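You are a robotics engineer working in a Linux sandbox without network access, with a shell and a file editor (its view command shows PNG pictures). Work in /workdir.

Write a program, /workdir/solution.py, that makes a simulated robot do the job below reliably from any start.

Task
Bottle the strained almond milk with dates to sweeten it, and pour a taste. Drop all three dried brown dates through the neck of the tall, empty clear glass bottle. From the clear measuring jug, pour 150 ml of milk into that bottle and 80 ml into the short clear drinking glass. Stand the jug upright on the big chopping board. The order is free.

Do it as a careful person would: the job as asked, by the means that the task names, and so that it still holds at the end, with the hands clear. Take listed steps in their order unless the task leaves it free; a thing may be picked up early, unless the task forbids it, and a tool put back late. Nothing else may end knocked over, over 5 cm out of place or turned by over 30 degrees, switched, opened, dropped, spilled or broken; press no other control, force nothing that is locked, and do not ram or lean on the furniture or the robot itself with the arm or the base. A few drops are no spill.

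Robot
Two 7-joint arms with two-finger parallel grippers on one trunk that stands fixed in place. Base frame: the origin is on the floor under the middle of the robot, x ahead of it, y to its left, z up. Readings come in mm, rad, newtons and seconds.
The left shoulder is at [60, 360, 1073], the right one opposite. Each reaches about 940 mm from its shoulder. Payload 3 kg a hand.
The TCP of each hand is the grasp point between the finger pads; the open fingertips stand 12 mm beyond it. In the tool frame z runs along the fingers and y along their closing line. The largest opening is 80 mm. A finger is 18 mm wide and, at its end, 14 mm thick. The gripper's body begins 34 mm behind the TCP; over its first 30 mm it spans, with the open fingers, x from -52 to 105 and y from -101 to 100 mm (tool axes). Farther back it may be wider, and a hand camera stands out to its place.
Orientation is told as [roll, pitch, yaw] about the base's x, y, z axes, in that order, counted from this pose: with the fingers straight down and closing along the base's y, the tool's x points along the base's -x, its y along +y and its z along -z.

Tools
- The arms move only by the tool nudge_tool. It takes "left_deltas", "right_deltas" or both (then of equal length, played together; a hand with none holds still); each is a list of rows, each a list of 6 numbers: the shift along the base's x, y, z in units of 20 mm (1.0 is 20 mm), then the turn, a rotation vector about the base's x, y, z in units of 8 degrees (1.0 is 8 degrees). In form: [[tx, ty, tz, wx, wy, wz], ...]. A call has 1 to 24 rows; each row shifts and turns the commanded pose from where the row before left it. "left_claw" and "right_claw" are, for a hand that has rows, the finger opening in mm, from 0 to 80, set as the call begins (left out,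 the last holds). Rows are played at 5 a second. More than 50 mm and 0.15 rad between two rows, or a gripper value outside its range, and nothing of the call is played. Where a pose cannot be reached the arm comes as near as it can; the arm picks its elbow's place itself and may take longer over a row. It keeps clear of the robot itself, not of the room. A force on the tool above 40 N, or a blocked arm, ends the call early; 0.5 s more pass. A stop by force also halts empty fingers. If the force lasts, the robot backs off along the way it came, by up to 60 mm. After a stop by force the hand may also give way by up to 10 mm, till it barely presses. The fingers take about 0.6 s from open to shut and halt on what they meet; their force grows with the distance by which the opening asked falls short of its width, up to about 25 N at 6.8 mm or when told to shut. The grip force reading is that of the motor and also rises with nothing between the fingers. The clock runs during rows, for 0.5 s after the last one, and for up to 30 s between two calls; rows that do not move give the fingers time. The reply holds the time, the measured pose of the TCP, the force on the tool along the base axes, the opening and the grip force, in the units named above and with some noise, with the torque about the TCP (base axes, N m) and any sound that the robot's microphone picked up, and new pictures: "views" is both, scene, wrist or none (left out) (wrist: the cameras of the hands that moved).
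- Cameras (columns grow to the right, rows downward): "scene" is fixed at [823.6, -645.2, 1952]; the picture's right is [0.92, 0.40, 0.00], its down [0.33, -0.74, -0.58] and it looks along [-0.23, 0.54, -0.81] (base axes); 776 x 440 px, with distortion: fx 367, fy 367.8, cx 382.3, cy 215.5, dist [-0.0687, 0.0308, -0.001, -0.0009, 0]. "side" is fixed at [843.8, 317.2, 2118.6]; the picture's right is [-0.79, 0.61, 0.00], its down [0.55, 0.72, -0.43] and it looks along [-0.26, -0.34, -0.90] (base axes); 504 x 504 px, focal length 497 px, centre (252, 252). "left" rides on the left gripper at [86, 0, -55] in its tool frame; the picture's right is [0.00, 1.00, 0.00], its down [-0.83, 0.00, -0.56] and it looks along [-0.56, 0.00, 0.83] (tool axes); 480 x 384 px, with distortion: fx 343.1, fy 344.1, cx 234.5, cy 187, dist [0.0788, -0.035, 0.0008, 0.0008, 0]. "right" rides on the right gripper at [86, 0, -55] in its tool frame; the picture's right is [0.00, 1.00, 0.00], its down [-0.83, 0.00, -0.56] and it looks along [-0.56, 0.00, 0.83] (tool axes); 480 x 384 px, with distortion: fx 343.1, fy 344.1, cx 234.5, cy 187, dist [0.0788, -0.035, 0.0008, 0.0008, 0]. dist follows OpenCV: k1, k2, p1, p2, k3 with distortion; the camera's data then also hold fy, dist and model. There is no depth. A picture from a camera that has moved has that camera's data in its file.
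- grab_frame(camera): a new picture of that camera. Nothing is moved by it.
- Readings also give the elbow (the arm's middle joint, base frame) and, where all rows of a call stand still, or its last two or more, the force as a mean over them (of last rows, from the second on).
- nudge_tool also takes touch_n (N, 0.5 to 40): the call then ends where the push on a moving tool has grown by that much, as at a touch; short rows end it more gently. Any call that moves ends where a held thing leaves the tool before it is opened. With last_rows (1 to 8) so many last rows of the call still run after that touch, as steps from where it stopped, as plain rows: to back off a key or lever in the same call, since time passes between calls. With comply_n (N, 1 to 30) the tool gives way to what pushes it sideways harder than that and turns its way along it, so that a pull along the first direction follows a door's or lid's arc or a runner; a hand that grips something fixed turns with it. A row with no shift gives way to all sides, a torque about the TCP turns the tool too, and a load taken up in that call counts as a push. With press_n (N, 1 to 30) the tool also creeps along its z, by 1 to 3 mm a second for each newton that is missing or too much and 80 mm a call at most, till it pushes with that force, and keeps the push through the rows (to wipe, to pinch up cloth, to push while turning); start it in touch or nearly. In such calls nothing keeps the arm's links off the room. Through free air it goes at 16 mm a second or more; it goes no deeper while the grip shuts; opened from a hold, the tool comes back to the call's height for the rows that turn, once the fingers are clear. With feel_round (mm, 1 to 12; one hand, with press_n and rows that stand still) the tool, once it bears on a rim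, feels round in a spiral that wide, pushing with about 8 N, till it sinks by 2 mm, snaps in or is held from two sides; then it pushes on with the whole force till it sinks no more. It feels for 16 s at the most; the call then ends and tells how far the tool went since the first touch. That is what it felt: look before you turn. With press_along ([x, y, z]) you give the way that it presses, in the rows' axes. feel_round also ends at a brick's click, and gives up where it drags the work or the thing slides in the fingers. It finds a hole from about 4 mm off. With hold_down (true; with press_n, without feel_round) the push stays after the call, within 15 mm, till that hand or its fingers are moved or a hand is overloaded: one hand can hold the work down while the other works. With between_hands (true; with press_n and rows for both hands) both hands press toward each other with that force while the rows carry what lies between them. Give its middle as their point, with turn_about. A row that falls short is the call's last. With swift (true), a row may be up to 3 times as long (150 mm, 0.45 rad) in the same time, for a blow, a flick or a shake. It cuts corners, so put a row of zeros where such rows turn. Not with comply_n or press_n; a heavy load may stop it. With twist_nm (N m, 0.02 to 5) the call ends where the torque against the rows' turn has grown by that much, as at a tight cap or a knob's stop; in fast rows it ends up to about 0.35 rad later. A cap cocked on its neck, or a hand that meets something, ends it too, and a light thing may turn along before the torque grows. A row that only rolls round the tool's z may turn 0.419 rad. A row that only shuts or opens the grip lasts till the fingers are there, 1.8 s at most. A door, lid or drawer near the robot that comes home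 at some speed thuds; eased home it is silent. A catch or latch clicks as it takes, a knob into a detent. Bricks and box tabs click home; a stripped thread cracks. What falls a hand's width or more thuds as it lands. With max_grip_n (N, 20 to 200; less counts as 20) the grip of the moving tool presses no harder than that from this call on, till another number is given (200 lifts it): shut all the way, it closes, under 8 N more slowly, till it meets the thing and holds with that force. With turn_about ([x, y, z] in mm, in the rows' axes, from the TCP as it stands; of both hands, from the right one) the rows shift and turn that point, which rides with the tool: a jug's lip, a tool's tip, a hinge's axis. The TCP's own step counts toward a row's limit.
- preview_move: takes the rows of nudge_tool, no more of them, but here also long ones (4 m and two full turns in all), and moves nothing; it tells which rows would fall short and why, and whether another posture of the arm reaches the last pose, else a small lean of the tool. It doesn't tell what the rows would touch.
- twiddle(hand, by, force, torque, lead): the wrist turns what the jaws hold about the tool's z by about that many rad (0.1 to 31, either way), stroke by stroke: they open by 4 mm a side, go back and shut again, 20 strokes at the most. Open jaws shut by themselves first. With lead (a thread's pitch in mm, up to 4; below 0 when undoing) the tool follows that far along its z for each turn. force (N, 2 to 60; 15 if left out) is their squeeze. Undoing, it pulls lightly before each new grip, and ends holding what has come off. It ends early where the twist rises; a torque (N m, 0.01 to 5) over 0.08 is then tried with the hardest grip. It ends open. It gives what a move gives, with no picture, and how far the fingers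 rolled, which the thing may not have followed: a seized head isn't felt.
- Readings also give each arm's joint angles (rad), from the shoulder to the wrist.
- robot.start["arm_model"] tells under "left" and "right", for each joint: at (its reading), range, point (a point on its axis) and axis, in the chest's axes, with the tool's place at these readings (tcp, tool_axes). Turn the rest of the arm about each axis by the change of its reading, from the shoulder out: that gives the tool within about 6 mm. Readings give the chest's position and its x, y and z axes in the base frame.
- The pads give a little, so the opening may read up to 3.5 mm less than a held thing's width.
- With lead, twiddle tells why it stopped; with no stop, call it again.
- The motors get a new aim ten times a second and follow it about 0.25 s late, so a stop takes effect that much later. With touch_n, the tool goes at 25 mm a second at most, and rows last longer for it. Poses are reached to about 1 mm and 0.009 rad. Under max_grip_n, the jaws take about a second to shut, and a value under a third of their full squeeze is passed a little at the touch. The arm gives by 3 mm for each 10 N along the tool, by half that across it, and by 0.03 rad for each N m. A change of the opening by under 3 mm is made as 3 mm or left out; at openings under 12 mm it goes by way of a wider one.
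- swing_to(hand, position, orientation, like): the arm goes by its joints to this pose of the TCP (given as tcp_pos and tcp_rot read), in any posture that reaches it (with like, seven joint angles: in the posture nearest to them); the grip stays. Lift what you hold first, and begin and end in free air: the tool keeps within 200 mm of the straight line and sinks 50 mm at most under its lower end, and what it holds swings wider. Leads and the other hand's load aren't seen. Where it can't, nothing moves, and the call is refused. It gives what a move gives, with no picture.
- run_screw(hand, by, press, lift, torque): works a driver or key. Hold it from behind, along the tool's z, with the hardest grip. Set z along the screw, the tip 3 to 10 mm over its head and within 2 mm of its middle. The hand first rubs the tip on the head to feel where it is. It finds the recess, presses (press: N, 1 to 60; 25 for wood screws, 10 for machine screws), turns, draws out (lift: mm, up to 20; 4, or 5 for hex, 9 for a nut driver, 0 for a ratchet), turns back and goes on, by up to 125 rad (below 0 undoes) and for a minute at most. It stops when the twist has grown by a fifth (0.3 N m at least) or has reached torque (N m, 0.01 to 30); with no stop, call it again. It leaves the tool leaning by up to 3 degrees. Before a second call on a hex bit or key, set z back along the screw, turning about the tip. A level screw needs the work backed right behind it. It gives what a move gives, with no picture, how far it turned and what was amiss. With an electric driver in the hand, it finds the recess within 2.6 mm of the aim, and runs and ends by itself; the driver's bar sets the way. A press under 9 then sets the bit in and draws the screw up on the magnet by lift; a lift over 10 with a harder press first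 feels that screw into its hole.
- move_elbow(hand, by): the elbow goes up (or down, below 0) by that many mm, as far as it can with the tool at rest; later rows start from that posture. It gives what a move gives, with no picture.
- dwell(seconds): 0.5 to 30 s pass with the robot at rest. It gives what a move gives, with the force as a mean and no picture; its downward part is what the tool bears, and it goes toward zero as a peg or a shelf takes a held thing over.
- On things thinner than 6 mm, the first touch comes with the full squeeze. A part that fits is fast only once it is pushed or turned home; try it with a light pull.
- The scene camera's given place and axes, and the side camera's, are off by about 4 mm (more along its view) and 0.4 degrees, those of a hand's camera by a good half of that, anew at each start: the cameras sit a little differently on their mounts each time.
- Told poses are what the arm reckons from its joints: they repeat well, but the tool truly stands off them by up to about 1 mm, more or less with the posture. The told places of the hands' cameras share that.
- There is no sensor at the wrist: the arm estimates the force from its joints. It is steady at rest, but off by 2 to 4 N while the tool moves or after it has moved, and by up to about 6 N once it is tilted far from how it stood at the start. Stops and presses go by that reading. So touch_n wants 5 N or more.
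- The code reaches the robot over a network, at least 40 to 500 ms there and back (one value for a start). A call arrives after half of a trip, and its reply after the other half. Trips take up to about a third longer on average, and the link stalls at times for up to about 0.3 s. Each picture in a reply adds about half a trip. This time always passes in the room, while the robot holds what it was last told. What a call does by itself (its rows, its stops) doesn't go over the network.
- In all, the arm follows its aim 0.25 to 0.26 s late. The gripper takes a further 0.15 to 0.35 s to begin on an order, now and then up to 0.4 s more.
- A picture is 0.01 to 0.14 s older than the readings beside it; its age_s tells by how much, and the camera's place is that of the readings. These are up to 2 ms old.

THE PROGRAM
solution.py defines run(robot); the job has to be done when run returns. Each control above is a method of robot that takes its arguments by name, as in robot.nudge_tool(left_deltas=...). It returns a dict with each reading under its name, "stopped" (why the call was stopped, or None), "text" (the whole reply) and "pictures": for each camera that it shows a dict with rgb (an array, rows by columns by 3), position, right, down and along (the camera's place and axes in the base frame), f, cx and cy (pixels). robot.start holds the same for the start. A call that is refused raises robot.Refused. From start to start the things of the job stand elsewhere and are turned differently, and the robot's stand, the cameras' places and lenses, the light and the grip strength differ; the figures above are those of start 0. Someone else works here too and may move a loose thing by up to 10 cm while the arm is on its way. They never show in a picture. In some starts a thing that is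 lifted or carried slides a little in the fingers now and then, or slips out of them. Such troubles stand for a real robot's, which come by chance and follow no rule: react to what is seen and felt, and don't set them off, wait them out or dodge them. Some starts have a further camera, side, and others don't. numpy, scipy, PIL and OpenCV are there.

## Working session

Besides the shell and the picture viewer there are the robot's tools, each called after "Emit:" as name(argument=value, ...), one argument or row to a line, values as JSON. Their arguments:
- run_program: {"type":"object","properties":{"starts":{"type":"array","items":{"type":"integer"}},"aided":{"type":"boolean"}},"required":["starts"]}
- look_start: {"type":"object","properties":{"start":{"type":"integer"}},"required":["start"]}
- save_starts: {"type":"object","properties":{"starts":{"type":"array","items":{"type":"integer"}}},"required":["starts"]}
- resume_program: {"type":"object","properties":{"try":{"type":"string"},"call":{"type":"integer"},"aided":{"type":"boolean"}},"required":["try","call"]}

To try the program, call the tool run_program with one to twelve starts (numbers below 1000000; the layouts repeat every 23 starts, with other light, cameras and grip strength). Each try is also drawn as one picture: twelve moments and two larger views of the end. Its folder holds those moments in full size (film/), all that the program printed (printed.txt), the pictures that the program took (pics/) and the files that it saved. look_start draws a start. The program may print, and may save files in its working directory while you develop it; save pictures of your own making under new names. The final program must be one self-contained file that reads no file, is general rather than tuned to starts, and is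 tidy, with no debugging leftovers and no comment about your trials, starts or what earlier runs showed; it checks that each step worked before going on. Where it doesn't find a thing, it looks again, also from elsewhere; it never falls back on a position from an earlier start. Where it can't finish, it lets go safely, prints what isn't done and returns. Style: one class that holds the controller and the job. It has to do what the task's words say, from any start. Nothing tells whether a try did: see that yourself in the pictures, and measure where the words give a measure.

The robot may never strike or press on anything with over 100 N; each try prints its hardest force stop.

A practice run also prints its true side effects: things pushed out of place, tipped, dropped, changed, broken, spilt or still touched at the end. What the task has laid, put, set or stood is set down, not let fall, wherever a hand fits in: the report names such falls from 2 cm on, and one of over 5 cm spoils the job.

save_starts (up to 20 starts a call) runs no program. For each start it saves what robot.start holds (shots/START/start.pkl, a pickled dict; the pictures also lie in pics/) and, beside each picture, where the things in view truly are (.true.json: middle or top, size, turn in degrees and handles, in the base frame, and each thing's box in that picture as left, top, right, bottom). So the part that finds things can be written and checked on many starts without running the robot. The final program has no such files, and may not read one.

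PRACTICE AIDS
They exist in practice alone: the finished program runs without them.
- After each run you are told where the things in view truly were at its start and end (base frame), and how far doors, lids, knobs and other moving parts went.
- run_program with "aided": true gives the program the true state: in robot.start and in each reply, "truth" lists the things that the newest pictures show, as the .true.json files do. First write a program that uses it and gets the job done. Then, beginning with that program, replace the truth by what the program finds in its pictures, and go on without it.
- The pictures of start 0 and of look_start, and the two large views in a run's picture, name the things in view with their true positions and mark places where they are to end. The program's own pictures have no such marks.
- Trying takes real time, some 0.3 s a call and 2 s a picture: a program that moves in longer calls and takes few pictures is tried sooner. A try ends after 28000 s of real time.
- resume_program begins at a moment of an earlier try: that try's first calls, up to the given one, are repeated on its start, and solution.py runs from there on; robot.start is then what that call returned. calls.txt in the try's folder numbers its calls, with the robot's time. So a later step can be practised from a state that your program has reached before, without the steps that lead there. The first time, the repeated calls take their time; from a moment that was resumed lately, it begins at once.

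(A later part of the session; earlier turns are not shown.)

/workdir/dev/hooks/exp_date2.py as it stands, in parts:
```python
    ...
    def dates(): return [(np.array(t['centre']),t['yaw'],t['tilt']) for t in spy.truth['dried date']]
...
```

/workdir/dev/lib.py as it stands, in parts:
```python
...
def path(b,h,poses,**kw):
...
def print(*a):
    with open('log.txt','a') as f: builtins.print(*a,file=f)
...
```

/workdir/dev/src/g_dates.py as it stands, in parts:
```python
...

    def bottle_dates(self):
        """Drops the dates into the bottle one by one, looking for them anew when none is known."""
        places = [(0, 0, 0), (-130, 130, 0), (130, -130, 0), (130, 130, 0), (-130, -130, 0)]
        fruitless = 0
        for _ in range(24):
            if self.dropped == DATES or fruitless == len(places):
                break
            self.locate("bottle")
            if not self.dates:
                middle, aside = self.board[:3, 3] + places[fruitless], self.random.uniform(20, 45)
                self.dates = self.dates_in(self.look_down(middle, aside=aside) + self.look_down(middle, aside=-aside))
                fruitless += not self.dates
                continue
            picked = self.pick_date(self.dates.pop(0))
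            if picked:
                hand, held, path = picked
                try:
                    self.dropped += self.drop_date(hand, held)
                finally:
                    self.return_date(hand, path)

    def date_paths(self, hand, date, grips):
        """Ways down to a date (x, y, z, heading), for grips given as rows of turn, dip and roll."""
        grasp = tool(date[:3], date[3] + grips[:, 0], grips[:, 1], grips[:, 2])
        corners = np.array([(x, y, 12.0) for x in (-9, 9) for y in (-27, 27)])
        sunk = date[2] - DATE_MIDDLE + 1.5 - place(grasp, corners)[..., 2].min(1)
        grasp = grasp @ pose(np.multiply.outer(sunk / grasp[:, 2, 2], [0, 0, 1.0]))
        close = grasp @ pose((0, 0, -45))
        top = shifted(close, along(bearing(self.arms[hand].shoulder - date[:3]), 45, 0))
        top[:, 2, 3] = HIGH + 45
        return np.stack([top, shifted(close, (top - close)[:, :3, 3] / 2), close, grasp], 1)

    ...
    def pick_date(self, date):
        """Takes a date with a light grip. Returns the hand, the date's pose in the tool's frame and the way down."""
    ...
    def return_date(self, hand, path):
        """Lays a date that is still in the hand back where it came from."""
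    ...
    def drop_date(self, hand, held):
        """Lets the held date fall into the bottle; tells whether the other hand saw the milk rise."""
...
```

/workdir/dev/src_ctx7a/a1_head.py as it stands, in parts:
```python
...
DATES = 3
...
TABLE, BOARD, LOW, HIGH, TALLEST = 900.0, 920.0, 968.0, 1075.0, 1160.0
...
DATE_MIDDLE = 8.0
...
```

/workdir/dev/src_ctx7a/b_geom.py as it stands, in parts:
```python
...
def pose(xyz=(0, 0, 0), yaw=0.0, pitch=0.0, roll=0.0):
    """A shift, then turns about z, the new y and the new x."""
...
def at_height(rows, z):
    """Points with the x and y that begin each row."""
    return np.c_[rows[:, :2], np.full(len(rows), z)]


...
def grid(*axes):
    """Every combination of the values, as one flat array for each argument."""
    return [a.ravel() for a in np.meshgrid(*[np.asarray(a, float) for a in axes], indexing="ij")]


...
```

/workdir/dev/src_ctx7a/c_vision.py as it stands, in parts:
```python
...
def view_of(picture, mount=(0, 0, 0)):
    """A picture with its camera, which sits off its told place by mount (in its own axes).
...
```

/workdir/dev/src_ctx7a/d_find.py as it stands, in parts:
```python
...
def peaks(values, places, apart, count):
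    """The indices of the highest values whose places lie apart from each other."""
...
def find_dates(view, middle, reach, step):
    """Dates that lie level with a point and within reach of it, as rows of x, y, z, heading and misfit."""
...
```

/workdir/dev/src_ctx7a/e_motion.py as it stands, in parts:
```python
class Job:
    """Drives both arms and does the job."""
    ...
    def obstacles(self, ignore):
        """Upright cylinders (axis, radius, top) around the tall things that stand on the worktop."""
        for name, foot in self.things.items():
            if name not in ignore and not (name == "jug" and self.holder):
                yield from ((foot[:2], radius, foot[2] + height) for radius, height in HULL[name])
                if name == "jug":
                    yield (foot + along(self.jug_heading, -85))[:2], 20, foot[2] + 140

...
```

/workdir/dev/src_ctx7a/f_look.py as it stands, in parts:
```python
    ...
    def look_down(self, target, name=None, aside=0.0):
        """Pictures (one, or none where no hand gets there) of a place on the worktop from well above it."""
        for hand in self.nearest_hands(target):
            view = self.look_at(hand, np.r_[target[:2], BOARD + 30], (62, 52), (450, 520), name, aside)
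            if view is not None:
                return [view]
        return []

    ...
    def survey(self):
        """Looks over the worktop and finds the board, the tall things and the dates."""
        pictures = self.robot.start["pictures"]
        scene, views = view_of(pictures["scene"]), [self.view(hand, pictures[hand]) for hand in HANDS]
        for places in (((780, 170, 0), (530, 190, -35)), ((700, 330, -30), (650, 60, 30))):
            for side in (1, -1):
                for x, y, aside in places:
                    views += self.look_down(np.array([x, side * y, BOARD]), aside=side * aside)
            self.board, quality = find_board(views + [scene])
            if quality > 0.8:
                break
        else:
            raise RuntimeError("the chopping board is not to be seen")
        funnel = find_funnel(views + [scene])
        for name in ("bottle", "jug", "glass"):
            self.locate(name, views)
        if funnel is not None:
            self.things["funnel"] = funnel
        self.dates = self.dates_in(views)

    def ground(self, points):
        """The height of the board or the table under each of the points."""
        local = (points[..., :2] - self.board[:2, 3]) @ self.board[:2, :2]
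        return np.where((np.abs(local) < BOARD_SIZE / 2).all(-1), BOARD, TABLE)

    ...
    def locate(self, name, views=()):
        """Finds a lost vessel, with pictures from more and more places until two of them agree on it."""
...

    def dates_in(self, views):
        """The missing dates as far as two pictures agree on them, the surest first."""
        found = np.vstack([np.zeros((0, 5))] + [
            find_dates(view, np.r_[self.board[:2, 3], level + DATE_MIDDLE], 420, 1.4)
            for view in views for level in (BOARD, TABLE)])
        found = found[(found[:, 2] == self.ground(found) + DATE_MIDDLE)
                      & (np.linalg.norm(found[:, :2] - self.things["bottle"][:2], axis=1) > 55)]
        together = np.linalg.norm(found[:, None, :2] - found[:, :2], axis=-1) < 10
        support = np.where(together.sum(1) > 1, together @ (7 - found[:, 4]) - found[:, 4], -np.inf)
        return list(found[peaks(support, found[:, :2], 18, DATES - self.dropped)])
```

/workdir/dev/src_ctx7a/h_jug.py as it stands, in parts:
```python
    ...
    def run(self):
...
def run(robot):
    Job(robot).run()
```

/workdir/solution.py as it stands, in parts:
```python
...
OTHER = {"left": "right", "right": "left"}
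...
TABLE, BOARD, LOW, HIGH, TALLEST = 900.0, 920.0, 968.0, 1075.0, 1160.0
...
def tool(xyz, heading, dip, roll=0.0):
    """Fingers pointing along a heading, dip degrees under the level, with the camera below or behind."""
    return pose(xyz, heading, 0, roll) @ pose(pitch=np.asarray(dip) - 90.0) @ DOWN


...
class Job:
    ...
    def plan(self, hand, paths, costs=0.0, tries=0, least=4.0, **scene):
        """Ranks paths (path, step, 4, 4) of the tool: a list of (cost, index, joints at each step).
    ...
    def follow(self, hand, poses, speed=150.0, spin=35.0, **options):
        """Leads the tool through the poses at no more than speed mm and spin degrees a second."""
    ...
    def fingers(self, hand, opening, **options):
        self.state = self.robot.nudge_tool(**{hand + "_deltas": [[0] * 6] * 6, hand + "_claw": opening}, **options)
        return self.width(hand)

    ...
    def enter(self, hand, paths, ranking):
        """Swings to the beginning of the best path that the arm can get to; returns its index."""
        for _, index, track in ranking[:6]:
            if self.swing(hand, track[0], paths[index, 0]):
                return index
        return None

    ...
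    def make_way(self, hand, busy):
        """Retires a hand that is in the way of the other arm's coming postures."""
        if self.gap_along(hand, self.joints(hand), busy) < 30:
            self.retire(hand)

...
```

View /tmp/a.png

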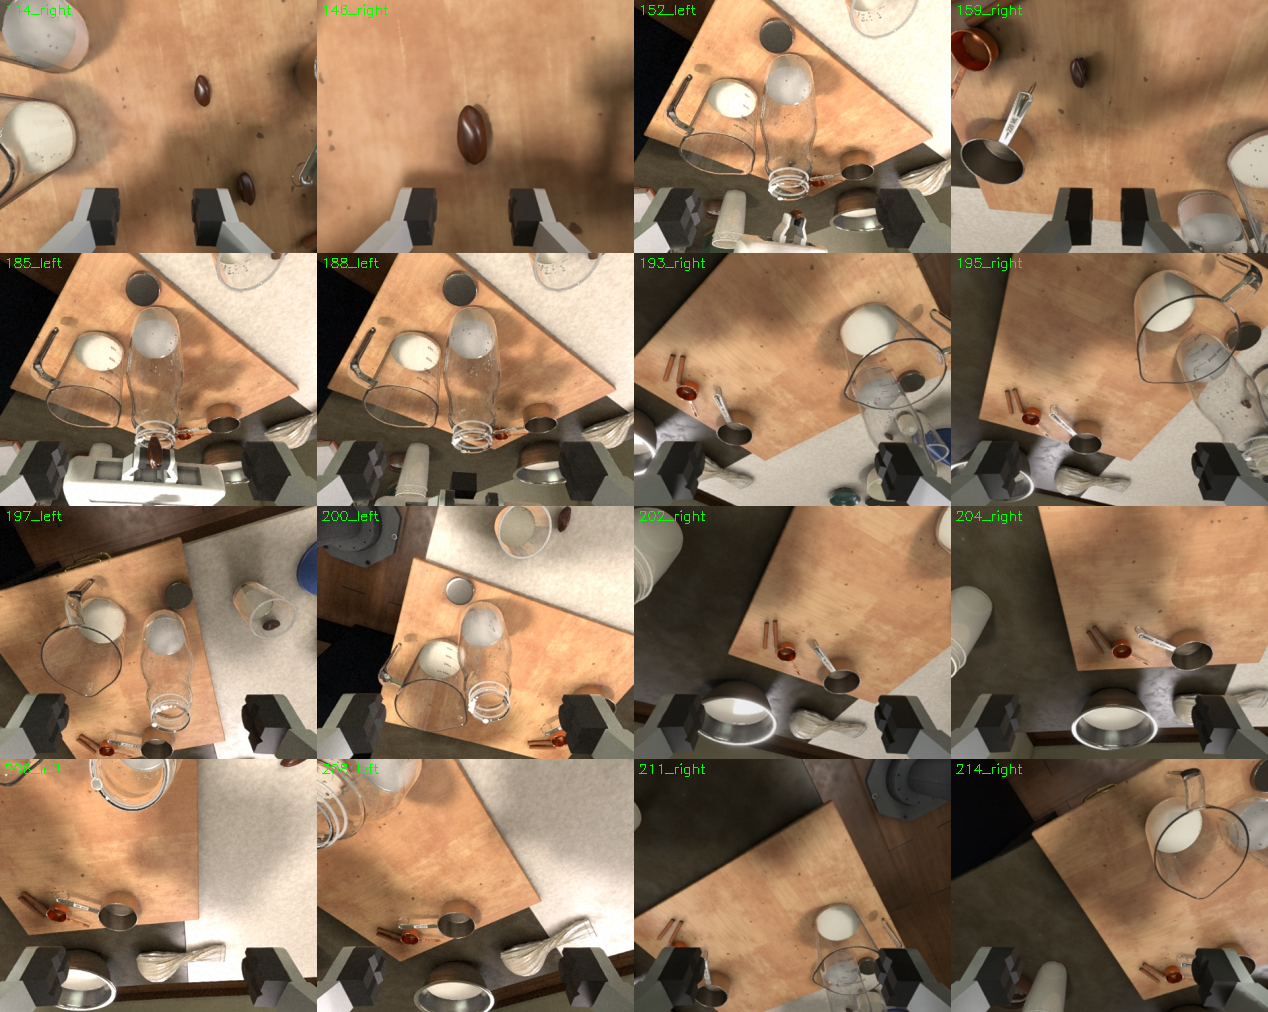

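```bash
cd /workdir/dev; cat > t60.py <<'E'
import sys, json, glob, numpy as np, time
from PIL import Image
sys.path.insert(0,'/workdir'); import solution as S
from multiprocessing import Pool
def load(f):
    c=json.load(open(f[:-4]+'.json')); c['rgb']=np.array(Image.open(f).convert('RGB')); return c
def truth(start):
    f=glob.glob(f'/workdir/shots/{start%23}/**/*scene*.true.json',recursive=True)
    out=[]
    for g in glob.glob(f'/workdir/shots/{start%23}/**/*.true.json',recursive=True):
        d=json.load(open(g)); out+=d if isinstance(d,list) else d.get('things',d)
    return out
def one(run):
    start=int(run.split('start')[-1]); T=truth(start); b=[t for t in T if t['name']=='big chopping board'][0]
    job=S.Job.__new__(S.Job); job.board=S.pose((b['centre'][0],b['centre'][1],920),b['yaw']); out=[]; n=0
    for f in sorted(glob.glob(run+'/pics/*.png')):
        c=load(f)
        if c['along'][2]>-0.7 or c['position'][2]<1250: continue
        v=S.view_of(c); n+=1
        for lv in (920,900):
            for r in S.find_dates(v,np.r_[650,0,lv+8],620,1.4):
                if r[2]!=job.ground(r[None])[0]+8: continue
                t=min(T,key=lambda t:np.linalg.norm(np.array(t['centre'][:2])-r[:2])); d=np.linalg.norm(np.array(t['centre'][:2])-r[:2])
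                if not (t['name']=='dried date' and d<12): out.append(f"{start} {f.split('/')[-1][:-4]} {np.round(r[:3])} m={r[4]:.1f} {t['name']} {d:.0f}")
    return n,out
if __name__=='__main__':
    t=time.time()
    with Pool(2) as p: R=p.map(one,sys.argv[1:])
    for n,o in R: print('\n'.join(o)) if o else None
    print(sum(n for n,o in R),'views',time.time()-t)
E
OMP_NUM_THREADS=1 python3 t60.py ../runs/035_start* ../runs/034_start*
```

```text
122393 000_scene [ 709. -124.  928.] m=0.9 dried date 17
122393 000_scene [ 666. -258.  928.] m=2.5 dried date 19
122393 000_scene [ 756. -243.  928.] m=4.3 dried date 14
122393 000_side [ 344. -146.  908.] m=4.7 glass bottle 216
122393 007_right [ 886. -244.  928.] m=2.4 dried date 133
17876 000_scene [337. -31. 928.] m=5.1 dried date 124
17876 000_side [338.  -9. 928.] m=4.3 dried date 125
17876 000_side [426. 450. 908.] m=2.7 drinking glass 180
17876 000_side [404. 366. 908.] m=5.4 drinking glass 93
17876 004_left [378.  41. 928.] m=5.6 dried date 108
17876 009_right [441. 165. 908.] m=6.3 drinking glass 125
17876 018_left [460. 449. 908.] m=1.7 drinking glass 190
17876 044_left [189. 186. 908.] m=3.5 drinking glass 213
17876 044_left [484. 421. 908.] m=5.1 drinking glass 178
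17876 044_left [248.  96. 908.] m=5.8 drinking glass 223
17876 083_right [329.  -8. 928.] m=3.6 dried date 134
17876 083_right [606. 229. 908.] m=4.6 measuring jug 98
17876 153_left [342. -32. 928.] m=2.6 dried date 119
17876 153_left [ 940. -154.  908.] m=5.9 glass bottle 274
207034 000_left [ 920. -227.  928.] m=6.9 dried date 131
207034 000_left [ 411. -153.  908.] m=3.9 glass bottle 253
207034 000_left [620. 407. 908.] m=4.5 drinking glass 207
207034 002_left [ 916. -242.  928.] m=1.9 dried date 132
207034 009_right [ 929. -222.  928.] m=4.2 dried date 140
207034 021_right [599. 337. 908.] m=3.0 drinking glass 136
207034 032_left [638. -31. 928.] m=6.0 glass bottle 77
207034 032_left [603. 374. 908.] m=3.8 drinking glass 170
23008 000_left [559. 411. 908.] m=5.4 drinking glass 257
23008 000_right [ 866. -274.  928.] m=6.4 dried date 128
23008 000_scene [ 735. -276.  928.] m=0.8 dried date 17
23008 000_scene [ 644. -282.  928.] m=1.6 dried date 19
23008 000_scene [ 695. -151.  928.] m=2.9 dried date 17
23008 000_scene [1264. -290.  908.] m=6.8 dried date 526
23008 000_side [ 849. -264.  928.] m=3.5 dried date 110
23008 000_side [247. -45. 908.] m=3.9 glass bottle 278
23008 000_side [474. 423. 908.] m=5.2 drinking glass 266
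23008 000_side [546. 376. 908.] m=5.4 drinking glass 220
23008 008_right [ 866. -273.  928.] m=3.4 dried date 128
23008 010_right [493. 338. 908.] m=6.9 drinking glass 180
283948 000_left [ 326. -197.  908.] m=2.3 bottle lid 266
283948 000_left [557. 360. 908.] m=2.5 drinking glass 240
283948 000_left [464. 335. 908.] m=2.5 drinking glass 196
283948 000_right [ 320. -337.  908.] m=1.1 dried date 341
283948 000_right [ 375. -447.  908.] m=3.3 dried date 339
283948 000_scene [ 871. -282.  928.] m=3.5 dried date 133
283948 000_scene [245. -65. 908.] m=3.7 bottle lid 247
283948 000_side [ 858. -260.  928.] m=7.0 dried date 117
283948 000_side [229. 298. 908.] m=1.9 drinking glass 284
283948 000_side [ 342. -298.  908.] m=2.6 dried date 312
283948 000_side [231. -81. 908.] m=3.7 bottle lid 266
283948 000_side [232.  66. 908.] m=4.0 drinking glass 243
283948 000_side [495. 369. 908.] m=5.2 drinking glass 232
283948 000_side [ 232. -399.  908.] m=5.5 dried date 444
283948 008_right [ 874. -268.  928.] m=5.1 dried date 133
283948 010_right [ 881. -269.  928.] m=6.1 dried date 140
283948 010_right [ 237. -116.  908.] m=2.9 bottle lid 276
283948 098_left [456. 328. 908.] m=3.7 drinking glass 189
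283948 098_left [578. 318. 908.] m=5.3 drinking glass 212
283948 098_left [352.  -3. 908.] m=5.4 bottle lid 127
283948 130_right [ 876. -264.  928.] m=3.5 dried date 135
391016 000_left [607. 399. 908.] m=1.7 drinking glass 250
391016 000_left [ 376. -130.  908.] m=4.8 glass bottle 265
391016 000_right [ 927. -215.  928.] m=6.9 dried date 136
391016 000_scene [ 906. -201.  928.] m=2.6 dried date 114
391016 000_scene [ 393. -376.  908.] m=4.1 dried date 355
391016 000_side [245. 492. 908.] m=4.3 drinking glass 391
391016 004_left [ 694. -188.  928.] m=2.5 dried date 13
391016 004_left [236. 162. 908.] m=4.4 drinking glass 247
391016 007_right [ 926. -217.  928.] m=6.4 dried date 135
391016 009_right [ 239. -139.  908.] m=5.6 glass bottle 387
391016 083_left [615. 356. 908.] m=0.5 drinking glass 218
391016 083_left [562. 318. 908.] m=1.9 drinking glass 157
391016 119_right [ 927. -211.  928.] m=2.4 dried date 136
483179 000_left [588. 415. 908.] m=1.2 drinking glass 241
483179 000_side [ 621. -497.  908.] m=2.8 dried date 248
483179 000_side [ 386. -383.  908.] m=6.6 dried date 314
483179 004_left [235. 160. 908.] m=3.5 drinking glass 355
483179 007_right [ 895. -288.  928.] m=4.4 dried date 134
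483179 009_right [473. 129. 908.] m=2.6 drinking glass 125
48562 000_left [ 933. -182.  928.] m=3.6 dried date 145
48562 000_left [598. 442. 908.] m=2.5 drinking glass 176
48562 000_right [ 911. -172.  928.] m=2.9 dried date 121
48562 000_right [ 839. -604.  908.] m=2.1 dried date 459
48562 000_side [226. 189. 908.] m=3.4 drinking glass 328
48562 000_side [ 410. -115.  908.] m=5.7 glass bottle 263
48562 002_left [ 921. -192.  928.] m=2.7 dried date 136
48562 007_right [ 917. -169.  928.] m=6.3 dried date 127
48562 009_right [753. -32. 928.] m=0.1 dried date 13
48562 009_right [ 824. -169.  928.] m=2.9 dried date 38
48562 009_right [ 241. -102.  908.] m=4.0 glass bottle 392
48562 021_right [521. 365. 908.] m=3.2 drinking glass 93
48562 116_right [791. 238. 908.] m=2.6 measuring jug 70
598318 000_right [ 861. -257.  928.] m=4.2 dried date 133
598318 000_side [ 845. -258.  928.] m=5.8 dried date 117
598318 000_side [487. 430. 908.] m=5.0 drinking glass 279
598318 000_side [416. 403. 908.] m=6.7 drinking glass 273
598318 007_right [ 865. -261.  928.] m=2.4 dried date 137
598318 122_right [ 863. -254.  928.] m=5.6 dried date 134
715573 000_left [461. 556. 908.] m=3.5 drinking glass 339
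715573 000_left [ 361. -131.  908.] m=4.9 glass bottle 348
715573 000_left [457. 145. 908.] m=5.1 glass bottle 194
715573 000_left [415. -81. 908.] m=5.4 glass bottle 275
715573 000_right [ 856. -607.  908.] m=3.4 dried date 459
715573 000_scene [ 949. -197.  928.] m=4.4 dried date 118
715573 000_scene [ 232. -160.  908.] m=2.1 glass bottle 471
715573 000_scene [346. 365. 908.] m=4.2 drinking glass 299
715573 000_scene [235. 190. 908.] m=4.7 drinking glass 397
715573 004_left [662. 419. 908.] m=2.1 drinking glass 163
715573 009_right [801. -31. 928.] m=0.3 dried date 13
715573 022_right [650. 376. 908.] m=3.0 drinking glass 118
715573 193_right [619. 364. 908.] m=1.6 drinking glass 104
715573 193_right [738. 326. 908.] m=2.1 measuring jug 49
715573 197_left [463. -99. 908.] m=3.7 glass bottle 249
715573 197_left [700. 297. 908.] m=4.2 measuring jug 71
715573 200_left [ 964. -194.  928.] m=2.4 dried date 130
715573 204_right [ 970. -166.  928.] m=4.8 dried date 129
715573 206_left [ 975. -178.  928.] m=1.5 dried date 137
715573 211_right [608. -94. 928.] m=4.2 big chopping board 152
715573 214_right [ 469. -240.  908.] m=3.3 dried date 295
839521 000_left [ 926. -234.  928.] m=6.0 dried date 139
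839521 000_left [598. 410. 908.] m=1.0 measuring jug 243
839521 000_right [ 930. -224.  928.] m=3.2 dried date 141
839521 000_right [ 417. -178.  908.] m=6.1 glass bottle 268
839521 000_side [ 902. -212.  928.] m=3.3 dried date 111
839521 000_side [ 228. -347.  908.] m=3.6 dried date 495
839521 000_side [547. 416. 908.] m=4.5 drinking glass 257
839521 000_side [378. 518. 908.] m=5.5 drinking glass 379
839521 000_side [231. 167. 908.] m=5.8 drinking glass 278
839521 000_side [228. -32. 908.] m=5.8 drinking glass 341
839521 002_left [ 923. -247.  928.] m=1.6 dried date 140
839521 082_left [609. 361. 908.] m=1.7 measuring jug 199
839521 082_left [430. 402. 908.] m=1.8 drinking glass 252
839521 082_left [544. 299. 908.] m=2.1 drinking glass 142
948404 000_left [619. 400. 908.] m=4.3 drinking glass 170
948404 000_left [ 342. -159.  908.] m=6.7 glass bottle 309
948404 000_scene [ 796. -186.  928.] m=1.3 dried date 12
948404 000_scene [ 916. -229.  928.] m=6.6 dried date 128
948404 000_scene [  91. -579.  908.] m=5.2 dried date 720
948404 000_side [ 234. -280.  908.] m=1.8 glass bottle 470
948404 000_side [235. 308. 908.] m=3.2 drinking glass 383
948404 000_side [552. 420. 908.] m=3.8 drinking glass 198
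948404 000_side [233.  10. 908.] m=4.0 glass bottle 356
948404 000_side [235.  69. 908.] m=4.0 glass bottle 357
948404 000_side [232. 361. 908.] m=4.6 drinking glass 400
948404 002_left [ 915. -247.  928.] m=3.7 dried date 133
948404 009_right [475. 162. 908.] m=3.4 drinking glass 151
948404 009_right [504. 195. 908.] m=4.7 drinking glass 111
948404 130_right [ 931. -220.  928.] m=6.8 dried date 140
115 000_left [ 931. -247.  928.] m=5.5 dried date 147
115 000_left [ 414. -150.  908.] m=3.0 glass bottle 249
115 000_left [625. 393. 908.] m=4.5 drinking glass 206
115 000_scene [436. 194. 908.] m=1.4 drinking glass 108
115 000_scene [553. 418. 908.] m=6.3 drinking glass 216
115 000_side [ 202. -464.  908.] m=0.7 dried date 564
115 000_side [ 224. -207.  908.] m=2.1 glass bottle 434
115 000_side [225. 108. 908.] m=3.6 drinking glass 333
115 000_side [227.  59. 908.] m=3.6 drinking glass 348
115 000_side [ 371. -273.  908.] m=3.8 dried date 337
115 000_side [331. -84. 908.] m=4.1 glass bottle 281
115 004_left [235. 168. 908.] m=2.6 drinking glass 311
115 004_left [235. 208. 908.] m=3.1 drinking glass 309
115 021_right [705. 451. 908.] m=6.5 measuring jug 244
115 111_right [ 923. -211.  928.] m=2.5 dried date 131
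116 000_left [ 923. -226.  928.] m=3.6 dried date 134
116 000_left [594. 404. 908.] m=1.2 drinking glass 219
116 000_scene [ 688. -187.  928.] m=0.3 dried date 17
116 000_scene [ 778. -186.  928.] m=0.6 dried date 18
116 000_scene [748. -59. 928.] m=1.6 dried date 16
116 000_scene [272.   6. 908.] m=6.9 drinking glass 310
116 000_side [ 903. -214.  928.] m=5.6 dried date 112
116 000_side [532. 424. 908.] m=3.4 drinking glass 225
116 000_side [ 254. -296.  908.] m=3.5 dried date 457
116 000_side [ 408. -189.  908.] m=4.2 glass bottle 282
116 000_side [ 45. 105. 908.] m=5.0 drinking glass 479
116 000_side [ 352. -234.  908.] m=5.8 dried date 349
116 002_left [ 916. -237.  928.] m=6.2 dried date 131
116 007_right [ 921. -217.  928.] m=7.0 dried date 131
116 009_right [ 840. -143.  928.] m=2.4 dried date 73
116 009_right [544. 303. 908.] m=2.1 drinking glass 107
116 021_right [536. 308. 908.] m=4.8 drinking glass 110
116 021_right [574. 315. 908.] m=5.7 drinking glass 130
116 110_right [824. 228. 908.] m=4.6 measuring jug 82
117 000_left [ 911. -320.  928.] m=5.7 dried date 128
117 000_left [604. 352. 908.] m=1.2 drinking glass 166
117 000_right [ 921. -321.  928.] m=4.2 dried date 138
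117 000_scene [ 891. -297.  928.] m=1.5 dried date 104
117 000_scene [ 913. -331.  928.] m=5.6 dried date 134
117 000_scene [303. 304. 908.] m=4.8 drinking glass 306
117 000_scene [589. 337. 908.] m=5.7 drinking glass 150
117 000_scene [590. 273. 908.] m=6.3 drinking glass 86
117 000_side [244. 453. 908.] m=2.7 drinking glass 433
117 000_side [247. -90. 908.] m=2.7 glass bottle 347
117 000_side [246. -28. 908.] m=3.8 glass bottle 347
117 000_side [246. 289. 908.] m=6.1 drinking glass 355
117 000_side [245. 382. 908.] m=6.5 drinking glass 393
117 007_right [ 924. -310.  928.] m=4.0 dried date 139
117 021_right [604. 287. 908.] m=5.3 drinking glass 102
118 000_left [ 345. -163.  908.] m=2.2 glass bottle 310
118 000_left [ 412. -156.  908.] m=3.1 glass bottle 255
118 000_left [619. 406. 908.] m=3.2 drinking glass 193
118 000_right [ 921. -211.  928.] m=5.8 dried date 129
118 000_scene [ 895. -204.  928.] m=1.9 dried date 103
118 000_scene [525.  47. 928.] m=3.7 glass bottle 67
118 000_scene [ 282. -325.  908.] m=3.8 dried date 436
118 000_scene [ 282. -513.  908.] m=4.4 dried date 523
118 000_scene [ 425. -359.  908.] m=7.0 dried date 318
118 000_side [ 906. -233.  928.] m=3.4 dried date 120
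118 000_side [  39. -543.  908.] m=1.4 dried date 746
118 000_side [250. -74. 908.] m=2.2 glass bottle 354
118 000_side [  79. -485.  908.] m=2.7 dried date 684
118 000_side [ 250. -208.  908.] m=3.8 glass bottle 413
118 000_side [252. 203. 908.] m=4.8 drinking glass 333
118 007_right [ 917. -217.  928.] m=6.0 dried date 127
118 009_right [ 922. -224.  928.] m=3.7 dried date 133
118 009_right [ 237. -168.  908.] m=4.8 glass bottle 403
118 009_right [ 237. -107.  908.] m=5.0 glass bottle 377
118 021_right [792. 514. 908.] m=4.7 measuring jug 304
118 021_right [720. 451. 908.] m=4.8 measuring jug 243
118 033_left [606. 355. 908.] m=4.7 drinking glass 140
118 033_left [541. 108. 908.] m=5.8 glass bottle 93
119 000_left [ 932. -289.  928.] m=4.5 dried date 146
119 000_left [603. 337. 908.] m=3.5 drinking glass 197
119 000_right [ 922. -270.  928.] m=2.1 dried date 132
119 000_right [ 343. -338.  908.] m=1.0 dried date 368
119 000_right [ 411. -270.  908.] m=2.7 dried date 290
119 000_scene [ 712. -254.  928.] m=1.9 dried date 13
119 000_scene [ 916. -253.  928.] m=2.9 dried date 124
119 000_scene [587. 256. 908.] m=4.2 drinking glass 119
119 000_scene [295. -41. 908.] m=4.7 glass bottle 295
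119 000_scene [ 298. -387.  908.] m=4.7 dried date 425
119 000_scene [ 295. -432.  908.] m=5.4 dried date 444
119 000_scene [ 296. -330.  908.] m=6.0 dried date 412
119 000_side [249. 280. 908.] m=3.2 drinking glass 392
119 000_side [ 246. -216.  908.] m=4.2 glass bottle 394
119 000_side [ 248. -358.  908.] m=4.3 dried date 464
119 000_side [250. 372. 908.] m=5.8 drinking glass 433
119 004_left [240. 156. 908.] m=6.5 drinking glass 376
119 009_right [ 240. -181.  908.] m=4.8 glass bottle 383
119 021_right [900. 393. 908.] m=3.6 measuring jug 281
119 116_right [ 924. -279.  928.] m=5.7 dried date 136
121 000_left [660. 388. 908.] m=1.3 drinking glass 167
121 000_left [429. -91. 908.] m=3.5 glass bottle 241
121 000_side [256. 262. 908.] m=4.9 drinking glass 390
121 000_side [256.  86. 908.] m=6.0 glass bottle 387
121 004_left [659. 358. 908.] m=0.9 drinking glass 137
121 009_right [468.  51. 908.] m=3.5 glass bottle 172
121 009_right [ 241. -202.  908.] m=5.0 glass bottle 459
121 009_right [ 241. -109.  908.] m=6.2 glass bottle 421
122 000_left [ 965. -197.  928.] m=6.3 dried date 134
122 000_left [656. 412. 908.] m=1.3 measuring jug 207
122 000_right [ 966. -197.  928.] m=3.8 dried date 136
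122 000_scene [ 944. -189.  928.] m=4.0 dried date 115
122 000_scene [650. 355. 908.] m=2.8 drinking glass 164
122 004_left [665. 359. 908.] m=0.3 measuring jug 160
122 021_right [573. 391. 908.] m=2.2 drinking glass 163
122 114_right [ 968. -207.  928.] m=2.9 dried date 137
127 000_left [ 416. -157.  908.] m=1.2 glass bottle 253
127 000_left [621. 406. 908.] m=4.8 drinking glass 237
127 000_right [ 935. -216.  928.] m=5.7 dried date 144
127 000_scene [  88. -582.  908.] m=2.5 dried date 722
127 000_scene [282. 295. 908.] m=2.6 drinking glass 343
127 000_scene [ 281. -100.  908.] m=3.5 glass bottle 334
127 000_scene [281. 236. 908.] m=4.5 drinking glass 327
127 000_scene [283. 372. 908.] m=5.1 drinking glass 378
127 000_scene [ 278. -246.  908.] m=5.3 glass bottle 414
127 000_scene [ 416. -141.  908.] m=6.7 glass bottle 241
127 007_right [ 930. -223.  928.] m=3.7 dried date 140
127 051_left [602. 373. 908.] m=3.8 drinking glass 203
127 102_left [516. 337. 908.] m=4.2 drinking glass 188
127 134_right [ 932. -213.  928.] m=3.0 dried date 140
129 000_left [601. 393. 908.] m=1.3 drinking glass 221
129 000_left [887. 431. 908.] m=6.1 measuring jug 226
129 000_right [ 944. -212.  928.] m=5.1 dried date 128
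129 000_scene [ 942. -235.  928.] m=6.3 dried date 132
129 000_scene [503. 341. 908.] m=3.8 drinking glass 229
129 000_scene [563. 422. 908.] m=6.0 drinking glass 262
129 000_side [ 257. -327.  908.] m=2.8 dried date 487
129 000_side [259.   0. 908.] m=4.2 glass bottle 348
129 000_side [ 428. -136.  908.] m=4.3 glass bottle 239
129 000_side [257.  83. 908.] m=4.8 glass bottle 354
129 000_side [594. 373. 908.] m=5.1 drinking glass 205
129 000_side [ 257. -268.  908.] m=6.3 glass bottle 455
129 131_right [ 949. -208.  928.] m=4.1 dried date 133
130 000_left [ 356. -111.  908.] m=3.9 glass bottle 340
130 000_left [465. 582. 908.] m=5.2 drinking glass 405
130 000_right [ 974. -175.  928.] m=6.7 dried date 134
130 000_right [ 467. -187.  908.] m=3.4 dried date 285
130 000_side [ 301. -428.  908.] m=3.1 dried date 529
130 000_side [255. 326. 908.] m=3.6 drinking glass 425
130 000_side [252. 401. 908.] m=3.7 drinking glass 451
130 000_side [254.  65. 908.] m=4.6 glass bottle 385
130 000_side [254. 237. 908.] m=4.8 drinking glass 416
130 000_side [ 255. -276.  908.] m=4.8 dried date 511
130 004_left [668. 420. 908.] m=0.8 drinking glass 187
130 004_left [244. 129. 908.] m=6.7 glass bottle 398
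130 007_right [ 975. -169.  928.] m=5.4 dried date 135
130 009_right [ 243. -132.  908.] m=6.8 glass bottle 448
130 053_left [656. 415. 908.] m=6.4 drinking glass 183
132 000_left [ 346. -195.  908.] m=4.2 glass bottle 299
132 000_left [620. 339. 908.] m=5.1 drinking glass 213
132 000_left [ 416. -186.  908.] m=6.4 glass bottle 239
132 000_right [ 923. -280.  928.] m=1.8 dried date 135
132 000_right [342. 204. 908.] m=5.6 drinking glass 196
132 000_right [ 418. -479.  908.] m=5.9 dried date 364
132 000_side [558. 370. 908.] m=3.7 drinking glass 226
132 000_side [878. 613. 908.] m=4.6 measuring jug 448
132 007_right [ 924. -268.  928.] m=4.1 dried date 133
132 009_right [ 239. -138.  908.] m=4.4 glass bottle 369
132 038_right [554. 248. 908.] m=6.6 drinking glass 105
132 139_right [ 924. -265.  928.] m=2.9 dried date 133
143 000_left [339. -27. 928.] m=3.5 dried date 122
143 000_left [436. 464. 908.] m=0.6 drinking glass 197
143 000_scene [332. -28. 928.] m=2.8 dried date 129
143 000_side [ 203. -576.  908.] m=1.7 dried date 519
143 000_side [100. 226. 908.] m=3.0 drinking glass 286
143 000_side [ 329. -389.  908.] m=4.0 dried date 293
143 000_side [210. 422. 908.] m=4.1 drinking glass 226
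143 004_left [350. -35. 928.] m=4.6 dried date 111
143 009_right [ 366. -110.  928.] m=3.2 dried date 126
143 009_right [442. 136. 908.] m=2.2 drinking glass 151
143 101_right [ 357. -119.  928.] m=6.0 dried date 139
143 101_right [336.  -3. 928.] m=6.4 dried date 128
265 views 39.1540846824646
```

```bash
cd /workdir/dev; cp -r src src_ctx8a; python3 - <<'E'
p='src/g_dates.py'; s=open(p).read()
old=s[s.index('    def bottle_dates(self):'):s.index('    def date_paths(')]
new='''    def bottle_dates(self):
        """Drops the dates into the bottle one by one, looking for them anew when none is known."""
        places = self.search_places()
        for _ in range(80):
            if self.dropped == DATES or not (self.dates or places):
                break
            self.locate("bottle")
            if not self.dates:
                middle, aside = places.pop(0), self.random.uniform(25, 50)
                views = [view for turn in (aside, 0, -aside) for view in self.look_down(middle, aside=turn)]
                self.dates = self.dates_in(views, middle, 260)
                continue
            picked = self.pick_date(self.dates.pop(0))
            if picked:
                hand, held, path = picked
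                places = self.search_places()
                try:
                    self.dropped += self.drop_date(hand, held)
                finally:
                    self.return_date(hand, path)

    def search_places(self):
        """Where to look for a missing date: on the board, ever farther round the bottle, and on the board again."""
        worktop = at_height(np.transpose(grid([480, 680, 880], np.arange(-480, 481, 240))), BOARD)
        apart = np.linalg.norm(worktop - self.things["bottle"], axis=1)
        return [self.board[:3, 3], *worktop[np.argsort(apart)], self.board[:3, 3]]

'''
s=s.replace(old,new); open(p,'w').write(s)
p='src/f_look.py'; s=open(p).read()
old=s[s.index('    def dates_in(self, views):'):]
new='''    def dates_in(self, views, middle, reach):
        """The missing dates within reach of a place as far as two pictures agree on them, the surest first."""
        found = np.vstack([np.zeros((0, 5))] + [find_dates(view, np.r_[middle[:2], level + DATE_MIDDLE], reach, 1.4)
                                                for view in views for level in (BOARD, TABLE)])
        found = found[found[:, 2] == self.ground(found) + DATE_MIDDLE]
        for axis, radius, _ in self.obstacles(()):
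            found = found[np.linalg.norm(found[:, :2] - axis, axis=1) > radius + 10]
        together = np.linalg.norm(found[:, None, :2] - found[:, :2], axis=-1) < 10
        support = np.where(together.sum(1) > 1, together @ (7 - found[:, 4]) - found[:, 4], -np.inf)
        return list(found[peaks(support, found[:, :2], 18, DATES - self.dropped)])
'''
s=s.replace(old,new).replace('self.dates = self.dates_in(views)','self.dates = self.dates_in(views, self.board[:3, 3], 420)'); open(p,'w').write(s)
E
cat hooks/log.py hooks/trace.py; cat build.py
```

```text
import builtins, pickle, time as _time
BUDGET=4200
np.set_printoptions(precision=2, suppress=True, linewidth=200)
def log(*a):
    with open('log.txt','a') as f: builtins.print(*a,file=f)
class Spy:
    """robot wrapper: logs stops, keeps the truth"""
    def __init__(s,r):
        s.t0=_time.time(); s.r=r; s.start=r.start; s.Refused=r.Refused; s.n=0; s.truth={}; s.shots=[]; s.t=0; s.note(r.start); s.tag=''
    def note(s,rep):
        by={}
        for t in rep.get('truth',[]): by.setdefault(t['name'],[]).append(t)
        s.truth.update(by); s.t=rep.get('time_s',s.t)
    def __getattr__(s,name):
        f=getattr(s.r,name)
        def call(**kw):
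            if s.n>520 or _time.time()-s.t0>BUDGET: raise SystemError('call budget')
            try: rep=f(**kw)
            except s.Refused as e:
                log('   REFUSED',name,str(e)[:200]); raise
            s.n+=1; s.note(rep)
            if rep.get('stopped'): log(f'   [{s.n} t={s.t}] STOP',name,rep['stopped'])
            extra=[l for l in rep['text'].split('\n') if 'sound' in l or 'short' in l]
            if s.tag: log('   TEXT',[l for l in rep['text'].split('\n') if not l.startswith(('left_','right_','time','chest'))][:4]); s.tag=''
            if extra: log(f'   [{s.n} t={s.t}]',str(extra)[:300])
            return rep
        return call
def true_jug(spy):
    t=spy.truth['measuring jug'][0]; c=np.array(t['centre'])-along(t['yaw'],17); return np.r_[c[:2],c[2]-72],wrap(t['yaw']+180),t['tilt']
def true_things(spy):
    b=spy.truth['glass bottle'][0]['centre']; g=spy.truth['drinking glass'][0]['centre']
    return {'bottle':np.array([b[0],b[1],920.]),'glass':np.array([g[0],g[1],900.]),'jug':true_jug(spy)[0]}
J=[None]
def wrapm(name):
    f=getattr(Job,name)
    def g(s,*a,**k):
        t=_time.time(); r=f(s,*a,**k)
        log(f'[{s.robot.n} t={s.robot.t}] {name}',[x for x in a if isinstance(x,str)],'->',(round(r[0]) if name=='bring_jug' and r[0] is not None else str(r[0] if isinstance(r,tuple) else r)[:20]),'%.1fs'%(_time.time()-t)); return r
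    setattr(Job,name,g)
for n in ('pick_date','drop_date','take_jug','grasp_jug','turn_jug','lift_jug','bring_jug','stand_jug','pour'): wrapm(n)
_arr=Job.arrived
def arrived(s,hand,target):
    r=_arr(s,hand,target)
    if not r: log('   not arrived',hand,*difference(s.tcp(hand),target),s.joints(hand))
    return r
Job.arrived=arrived
_route=Job.route
def route(s,hand,goal):
    r=_route(s,hand,goal)
    if r is None: log('   no route',hand,s.joints(hand),goal)
    return r
Job.route=route
_reach=Job.reachable
def reachable(s,keys):
    r=_reach(s,keys)
    if not r: log('   preview says no',keys[-1])
    return r
Job.reachable=reachable
_fing=Job.fingers
def fingers(s,hand,w,**o):
    r=_fing(s,hand,w,**o)
    if w<20: log('   fingers',hand,w,r,s.state[hand+'_finger_force'])
    return r
Job.fingers=fingers
_conf=Job.confirm
def confirm(s,name,view):
    old=s.things[name]; r=_conf(s,name,view)
    log(f'   [{s.robot.n}] confirm',name,r,s.things[name],'shift',(s.things[name]-old)[:2],round(s.jug_heading,1) if name=='jug' else '','LOST' if name in s.lost else '')
    return r
Job.confirm=confirm
_surv=Job.survey
def survey(s):
    _surv(s); log(f'[{s.robot.n}] survey',s.board[:2,3],round(bearing(s.board[:3,0])),s.things,s.jug_heading,[d.round(1).tolist() for d in s.dates])
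Job.survey=survey
_risen=risen
def risen(*a):
    r=_risen(*a); log(f'   [{J[0].robot.n}] risen',r); return r
_f2=Job.fingers
def fingers(s,hand,w,**o):
    if w==34 and s.holds_date(hand): s.robot.tag='x'
    return _f2(s,hand,w,**o)
Job.fingers=fingers
_held=find_held_jug; HELD=[(np.zeros(3),0)]
def find_held_jug(views,jug):
    r=_held(views,jug); HELD[0]=r
    if len(views)>1: log('   held refit',r)
    return r
_rd=Job.read_depth; POUR=[]
def read_depth(s,name,view,empty,most):
    import inspect
    r=_rd(s,name,view,empty,most); L=inspect.currentframe().f_back.f_locals
    if 'guesses' not in L: log('   top-up read',r); return r
    G=L['guesses']; b=G.misfit.argmin()
    log(f"   [{s.robot.n} t={s.robot.t}] {name} tilt {s.jug_key()[4]:.1f} read",r if r is None else '%.1f = %.0f ml'%(r,r*L['per_mm']),f"model {G.poured[b]:.0f} left {G.left[b]:.0f} excess {G.left[b]-capacity(s.jug_key()[4]):.0f} rests {L['rests']} held",HELD[0][0].round(1),round(HELD[0][1],2),'floor %.1f'%(-9 if s.seen_floor is None else s.seen_floor.mean()),'real %.0f'%(_time.time()-s.robot.t0))
    POUR.append(dict(n=s.robot.n,t=s.robot.t,name=name,tilt=s.jug_key()[4],depth=r or 0,calm=L['rests'],foot=s.things[name],mount=np.median(s.mounts[OTHER[s.holder]] or [(0,0,0)],0),watcher=OTHER[s.holder],jug=s.aim[s.holder]@np.linalg.inv(s.grip)))
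    return r
Job.read_depth=read_depth
def job_main(j): j.run()
def run(robot):
    j=J[0]=Job(Spy(robot))
    try: job_main(j)
    finally: pickle.dump(POUR,open('pour.pkl','wb')); log('END',j.poured,j.served,j.dropped,j.stood,j.robot.n,j.robot.t)
_dp=Job.date_paths
def date_paths(s,hand,date,grips):
    if len(grips)==1 and getattr(s,'_g',None)!=(hand,*grips[0],round(date[0]/20)): s._g=(hand,*grips[0],round(date[0]/20)); log('   grip',hand,grips[0],date[:4].round(),'reach %.0f'%np.linalg.norm((date[:3]-s.arms[hand].shoulder)[:2]))
    return _dp(s,hand,date,grips)
Job.date_paths=date_paths
import sys,glob
src=sorted(glob.glob('/workdir/dev/src/*.py'))
out=''.join(open(f).read() for f in src)
for f in sys.argv[1:]: out+='\n\n'+open('/workdir/dev/hooks/'+f+'.py').read()
open('/workdir/solution.py','w').write(out)
```

```bash
cd /workdir/dev; cat > hooks/lose.py <<'E'
# development only: no milk; the last date is laid down at odd places, and has to be found again
BUDGET=1000
Job.serve_milk=lambda s: s.poured.update(bottle=150.,glass=80.)
def risen(*a): return 1
_drop=Job.drop_date; LOST=[]
def drop_date(s,hand,held):
    if s.dropped<2 or len(LOST)>=4: return _drop(s,hand,held)
    rng=np.random.default_rng(int(abs(s.robot.start['left_tcp_pos'][0])*10)+len(LOST)); bx,by=s.board[:2,3]
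    for _ in range(400):
        p=np.array([rng.uniform(bx-230,900),rng.uniform(-560,-200) if len(LOST)%2 else rng.uniform(50,420),0.]); p[2]=s.ground(p)
        if p[2]==BOARD or s.ground(p+(0,30,0))==BOARD or s.ground(p-(0,30,0))==BOARD: continue
        if any(np.linalg.norm(p[:2]-a)<r+55 for a,r,_ in s.obstacles(())): continue
        if any(np.linalg.norm(p[:2]-t['centre'][:2])<max(t['size'][:2])/2+60 for n,ts in s.robot.truth.items() for t in ts if 'board' not in n and 'date' not in n and t['centre'][2]>900 and 'size' in t): continue
        h=np.arange(0,360,30.)+rng.uniform(0,30); end=tool(p+(0,0,22),h,80); top=end.copy(); top[:,2,3]=HIGH+45
        paths=np.stack([top,(top+end)/2,end],1)
        rk=s.plan(hand,paths,tries=3,floor=p[2],fingers=False,other=False)
        if not rk: continue
        s.make_way(OTHER[hand],rk[0][2]); i=s.enter(hand,paths,rk)
        if i is None: continue
        s.follow(hand,paths[i,1:],touch_n=8); s.fingers(hand,34); s.follow(hand,paths[i,1::-1])
        LOST.append(p); log(f'[{s.robot.n}] LOST AT',p,[t['centre'] for t in s.robot.truth['dried date']]); return False
    LOST.append(None); return _drop(s,hand,held)
Job.drop_date=drop_date
_din=Job.dates_in
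def dates_in(s,views,middle,reach):
    r=_din(s,views,middle,reach); log(f'   [{s.robot.n}] search',np.round(middle[:2]),len(views),[d.round(1).tolist() for d in r]); return r
Job.dates_in=dates_in
E
python3 build.py log trace lose; python3 -c "import ast;ast.parse(open('/workdir/solution.py').read())"
```

```text
(no output)
```

Emit:
run_program(
  starts=[23,29,36,39],
  aided=true,
)

```text
start 23: the program ran to its end; ended at 106 s after 66 calls; force stops 0; side effects: none; picture: runs/036_start23/film.png
truly, at the start (base frame, mm): dried date middle [700.0, -199.0, 928.0], turned 90.0 degrees; glass bottle middle [589.0, 28.0, 1038.0], turned 90.0 degrees; dried date middle [792.0, -198.0, 927.0], turned 91.0 degrees; dried date middle [759.0, -71.0, 928.0], turned 90.0 degrees; measuring jug middle [793.0, 223.0, 972.0], turned -160.0 degrees; drinking glass middle [544.0, 203.0, 955.0], turned -172.0 degrees; big chopping board middle [708.0, -117.0, 910.0], turned 90.0 degrees
truly, at the end (base frame, mm): dried date middle [610.0, 12.0, 940.0], turned 42.0 degrees; glass bottle middle [589.0, 28.0, 1038.0], turned 90.0 degrees; dried date middle [578.0, 19.0, 937.0], turned -6.0 degrees; dried date middle [576.0, 54.0, 938.0], turned 22.0 degrees; measuring jug middle [793.0, 223.0, 972.0], turned -160.0 degrees; drinking glass middle [544.0, 203.0, 955.0], turned -172.0 degrees; big chopping board middle [708.0, -117.0, 910.0], turned 90.0 degrees; almond jar lid middle [530.0, 640.0, 1034.0], turned 90.0 degrees; funnel middle [555.0, 368.0, 962.0], turned 90.0 degrees
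truly, parts that move: hanging ring turns from -80 (shut) to 80 (open) degrees: -0 at the start, -0.9 to 2 on the way, -0.9 at the end; second peninsula chest drawer slides from 0 (shut) to 475 (open) mm: 0 at the start, 0 to 0 on the way, 0 at the end
Not done: 150 ml not seen in the bottle, which holds about 150; 80 ml not seen in the glass, which holds about 80; the jug is not standing on the board

start 29: the program ran to its end; ended at 183 s after 95 calls; force stops 0; side effects: none; picture: runs/036_start29/film.png
truly, at the start (base frame, mm): dried date middle [751.0, -198.0, 928.0], turned 90.0 degrees; glass bottle middle [639.0, 28.0, 1038.0], turned 90.0 degrees; dried date middle [842.0, -198.0, 927.0], turned 91.0 degrees; dried date middle [809.0, -71.0, 928.0], turned 90.0 degrees; measuring jug middle [873.0, 209.0, 972.0], turned 179.0 degrees; drinking glass middle [644.0, 222.0, 955.0], turned 123.0 degrees; big chopping board middle [758.0, -117.0, 910.0], turned 90.0 degrees
truly, at the end (base frame, mm): dried date middle [661.0, 45.0, 938.0], turned -39.0 degrees; glass bottle middle [639.0, 28.0, 1038.0], turned 90.0 degrees; dried date middle [626.0, 44.0, 938.0], turned -177.0 degrees; dried date middle [633.0, 0.0, 938.0], turned -27.0 degrees; measuring jug middle [873.0, 209.0, 972.0], turned 179.0 degrees; drinking glass middle [644.0, 222.0, 955.0], turned 123.0 degrees; big chopping board middle [758.0, -117.0, 910.0], turned 90.0 degrees; almond jar lid middle [580.0, 640.0, 1034.0], turned 90.0 degrees; funnel middle [605.0, 368.0, 962.0], turned 90.0 degrees
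truly, parts that move: hanging ring turns from -80 (shut) to 80 (open) degrees: -0 at the start, -0 to -0 on the way, -0 at the end; second peninsula chest drawer slides from 0 (shut) to 475 (open) mm: 0 at the start, 0 to 0 on the way, 0 at the end; peninsula cupboard door turns from 0 (shut) to 108 (open) degrees: 0 at the start, 0 to 0 on the way, 0 at the end
Not done: 150 ml not seen in the bottle, which holds about 150; 80 ml not seen in the glass, which holds about 80; the jug is not standing on the board

start 36: the program ran to its end; ended at 181 s after 91 calls; force stops 0; side effects: none; picture: runs/036_start36/film.png
truly, at the start (base frame, mm): dried date middle [651.0, -248.0, 928.0], turned 90.0 degrees; glass bottle middle [539.0, -22.0, 1038.0], turned 90.0 degrees; dried date middle [742.0, -248.0, 927.0], turned 91.0 degrees; dried date middle [709.0, -121.0, 928.0], turned 90.0 degrees; measuring jug middle [739.0, 174.0, 972.0], turned -177.0 degrees; drinking glass middle [464.0, 139.0, 955.0], turned 32.0 degrees; big chopping board middle [658.0, -167.0, 910.0], turned 90.0 degrees; bottle lid middle [476.0, 24.0, 926.0], turned 90.0 degrees
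truly, at the end (base frame, mm): dried date middle [523.0, 1.0, 938.0], turned -154.0 degrees; glass bottle middle [539.0, -22.0, 1038.0], turned 90.0 degrees; dried date middle [561.0, -29.0, 938.0], turned 76.0 degrees; dried date middle [532.0, -22.0, 939.0], turned 174.0 degrees; measuring jug middle [739.0, 174.0, 972.0], turned -177.0 degrees; drinking glass middle [464.0, 139.0, 955.0], turned 32.0 degrees; big chopping board middle [658.0, -167.0, 910.0], turned 90.0 degrees; funnel middle [505.0, 318.0, 962.0], turned 90.0 degrees
truly, parts that move: hanging ring turns from -80 (shut) to 80 (open) degrees: -0 at the start, -0 to -0 on the way, -0 at the end
Not done: 150 ml not seen in the bottle, which holds about 150; 80 ml not seen in the glass, which holds about 80; the jug is not standing on the board

start 39: the program ran to its end; ended at 166 s after 95 calls; force stops 0; side effects: none; picture: runs/036_start39/film.png
truly, at the start (base frame, mm): dried date middle [700.0, -199.0, 928.0], turned 90.0 degrees; glass bottle middle [589.0, 28.0, 1038.0], turned 90.0 degrees; dried date middle [792.0, -198.0, 927.0], turned 91.0 degrees; dried date middle [759.0, -71.0, 928.0], turned 90.0 degrees; measuring jug middle [877.0, 224.0, 972.0], turned -158.0 degrees; drinking glass middle [483.0, 182.0, 955.0], turned 135.0 degrees; big chopping board middle [708.0, -117.0, 910.0], turned 90.0 degrees
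truly, at the end (base frame, mm): dried date middle [561.0, 36.0, 935.0], turned -117.0 degrees; glass bottle middle [589.0, 28.0, 1038.0], turned 90.0 degrees; dried date middle [587.0, 10.0, 937.0], turned -24.0 degrees; dried date middle [590.0, 29.0, 938.0], turned 135.0 degrees; measuring jug middle [877.0, 224.0, 972.0], turned -158.0 degrees; drinking glass middle [483.0, 182.0, 955.0], turned 135.0 degrees; big chopping board middle [708.0, -117.0, 910.0], turned 90.0 degrees; almond jar lid middle [530.0, 640.0, 1034.0], turned 90.0 degrees; funnel middle [555.0, 368.0, 962.0], turned 90.0 degrees
truly, parts that move: hanging ring turns from -80 (shut) to 80 (open) degrees: -0 at the start, -0 to -0 on the way, 0 at the end; third peninsula chest drawer slides from 0 (shut) to 475 (open) mm: 0 at the start, 0 to 0 on the way, 0 at the end; peninsula cupboard door turns from 0 (shut) to 108 (open) degrees: 0 at the start, 0 to 0 on the way, 0 at the end; top peninsula chest drawer slides from 0 (shut) to 475 (open) mm: 0 at the start, 0 to 0 on the way, 0 at the end
Not done: 150 ml not seen in the bottle, which holds about 150; 80 ml not seen in the glass, which holds about 80; the jug is not standing on the board
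```

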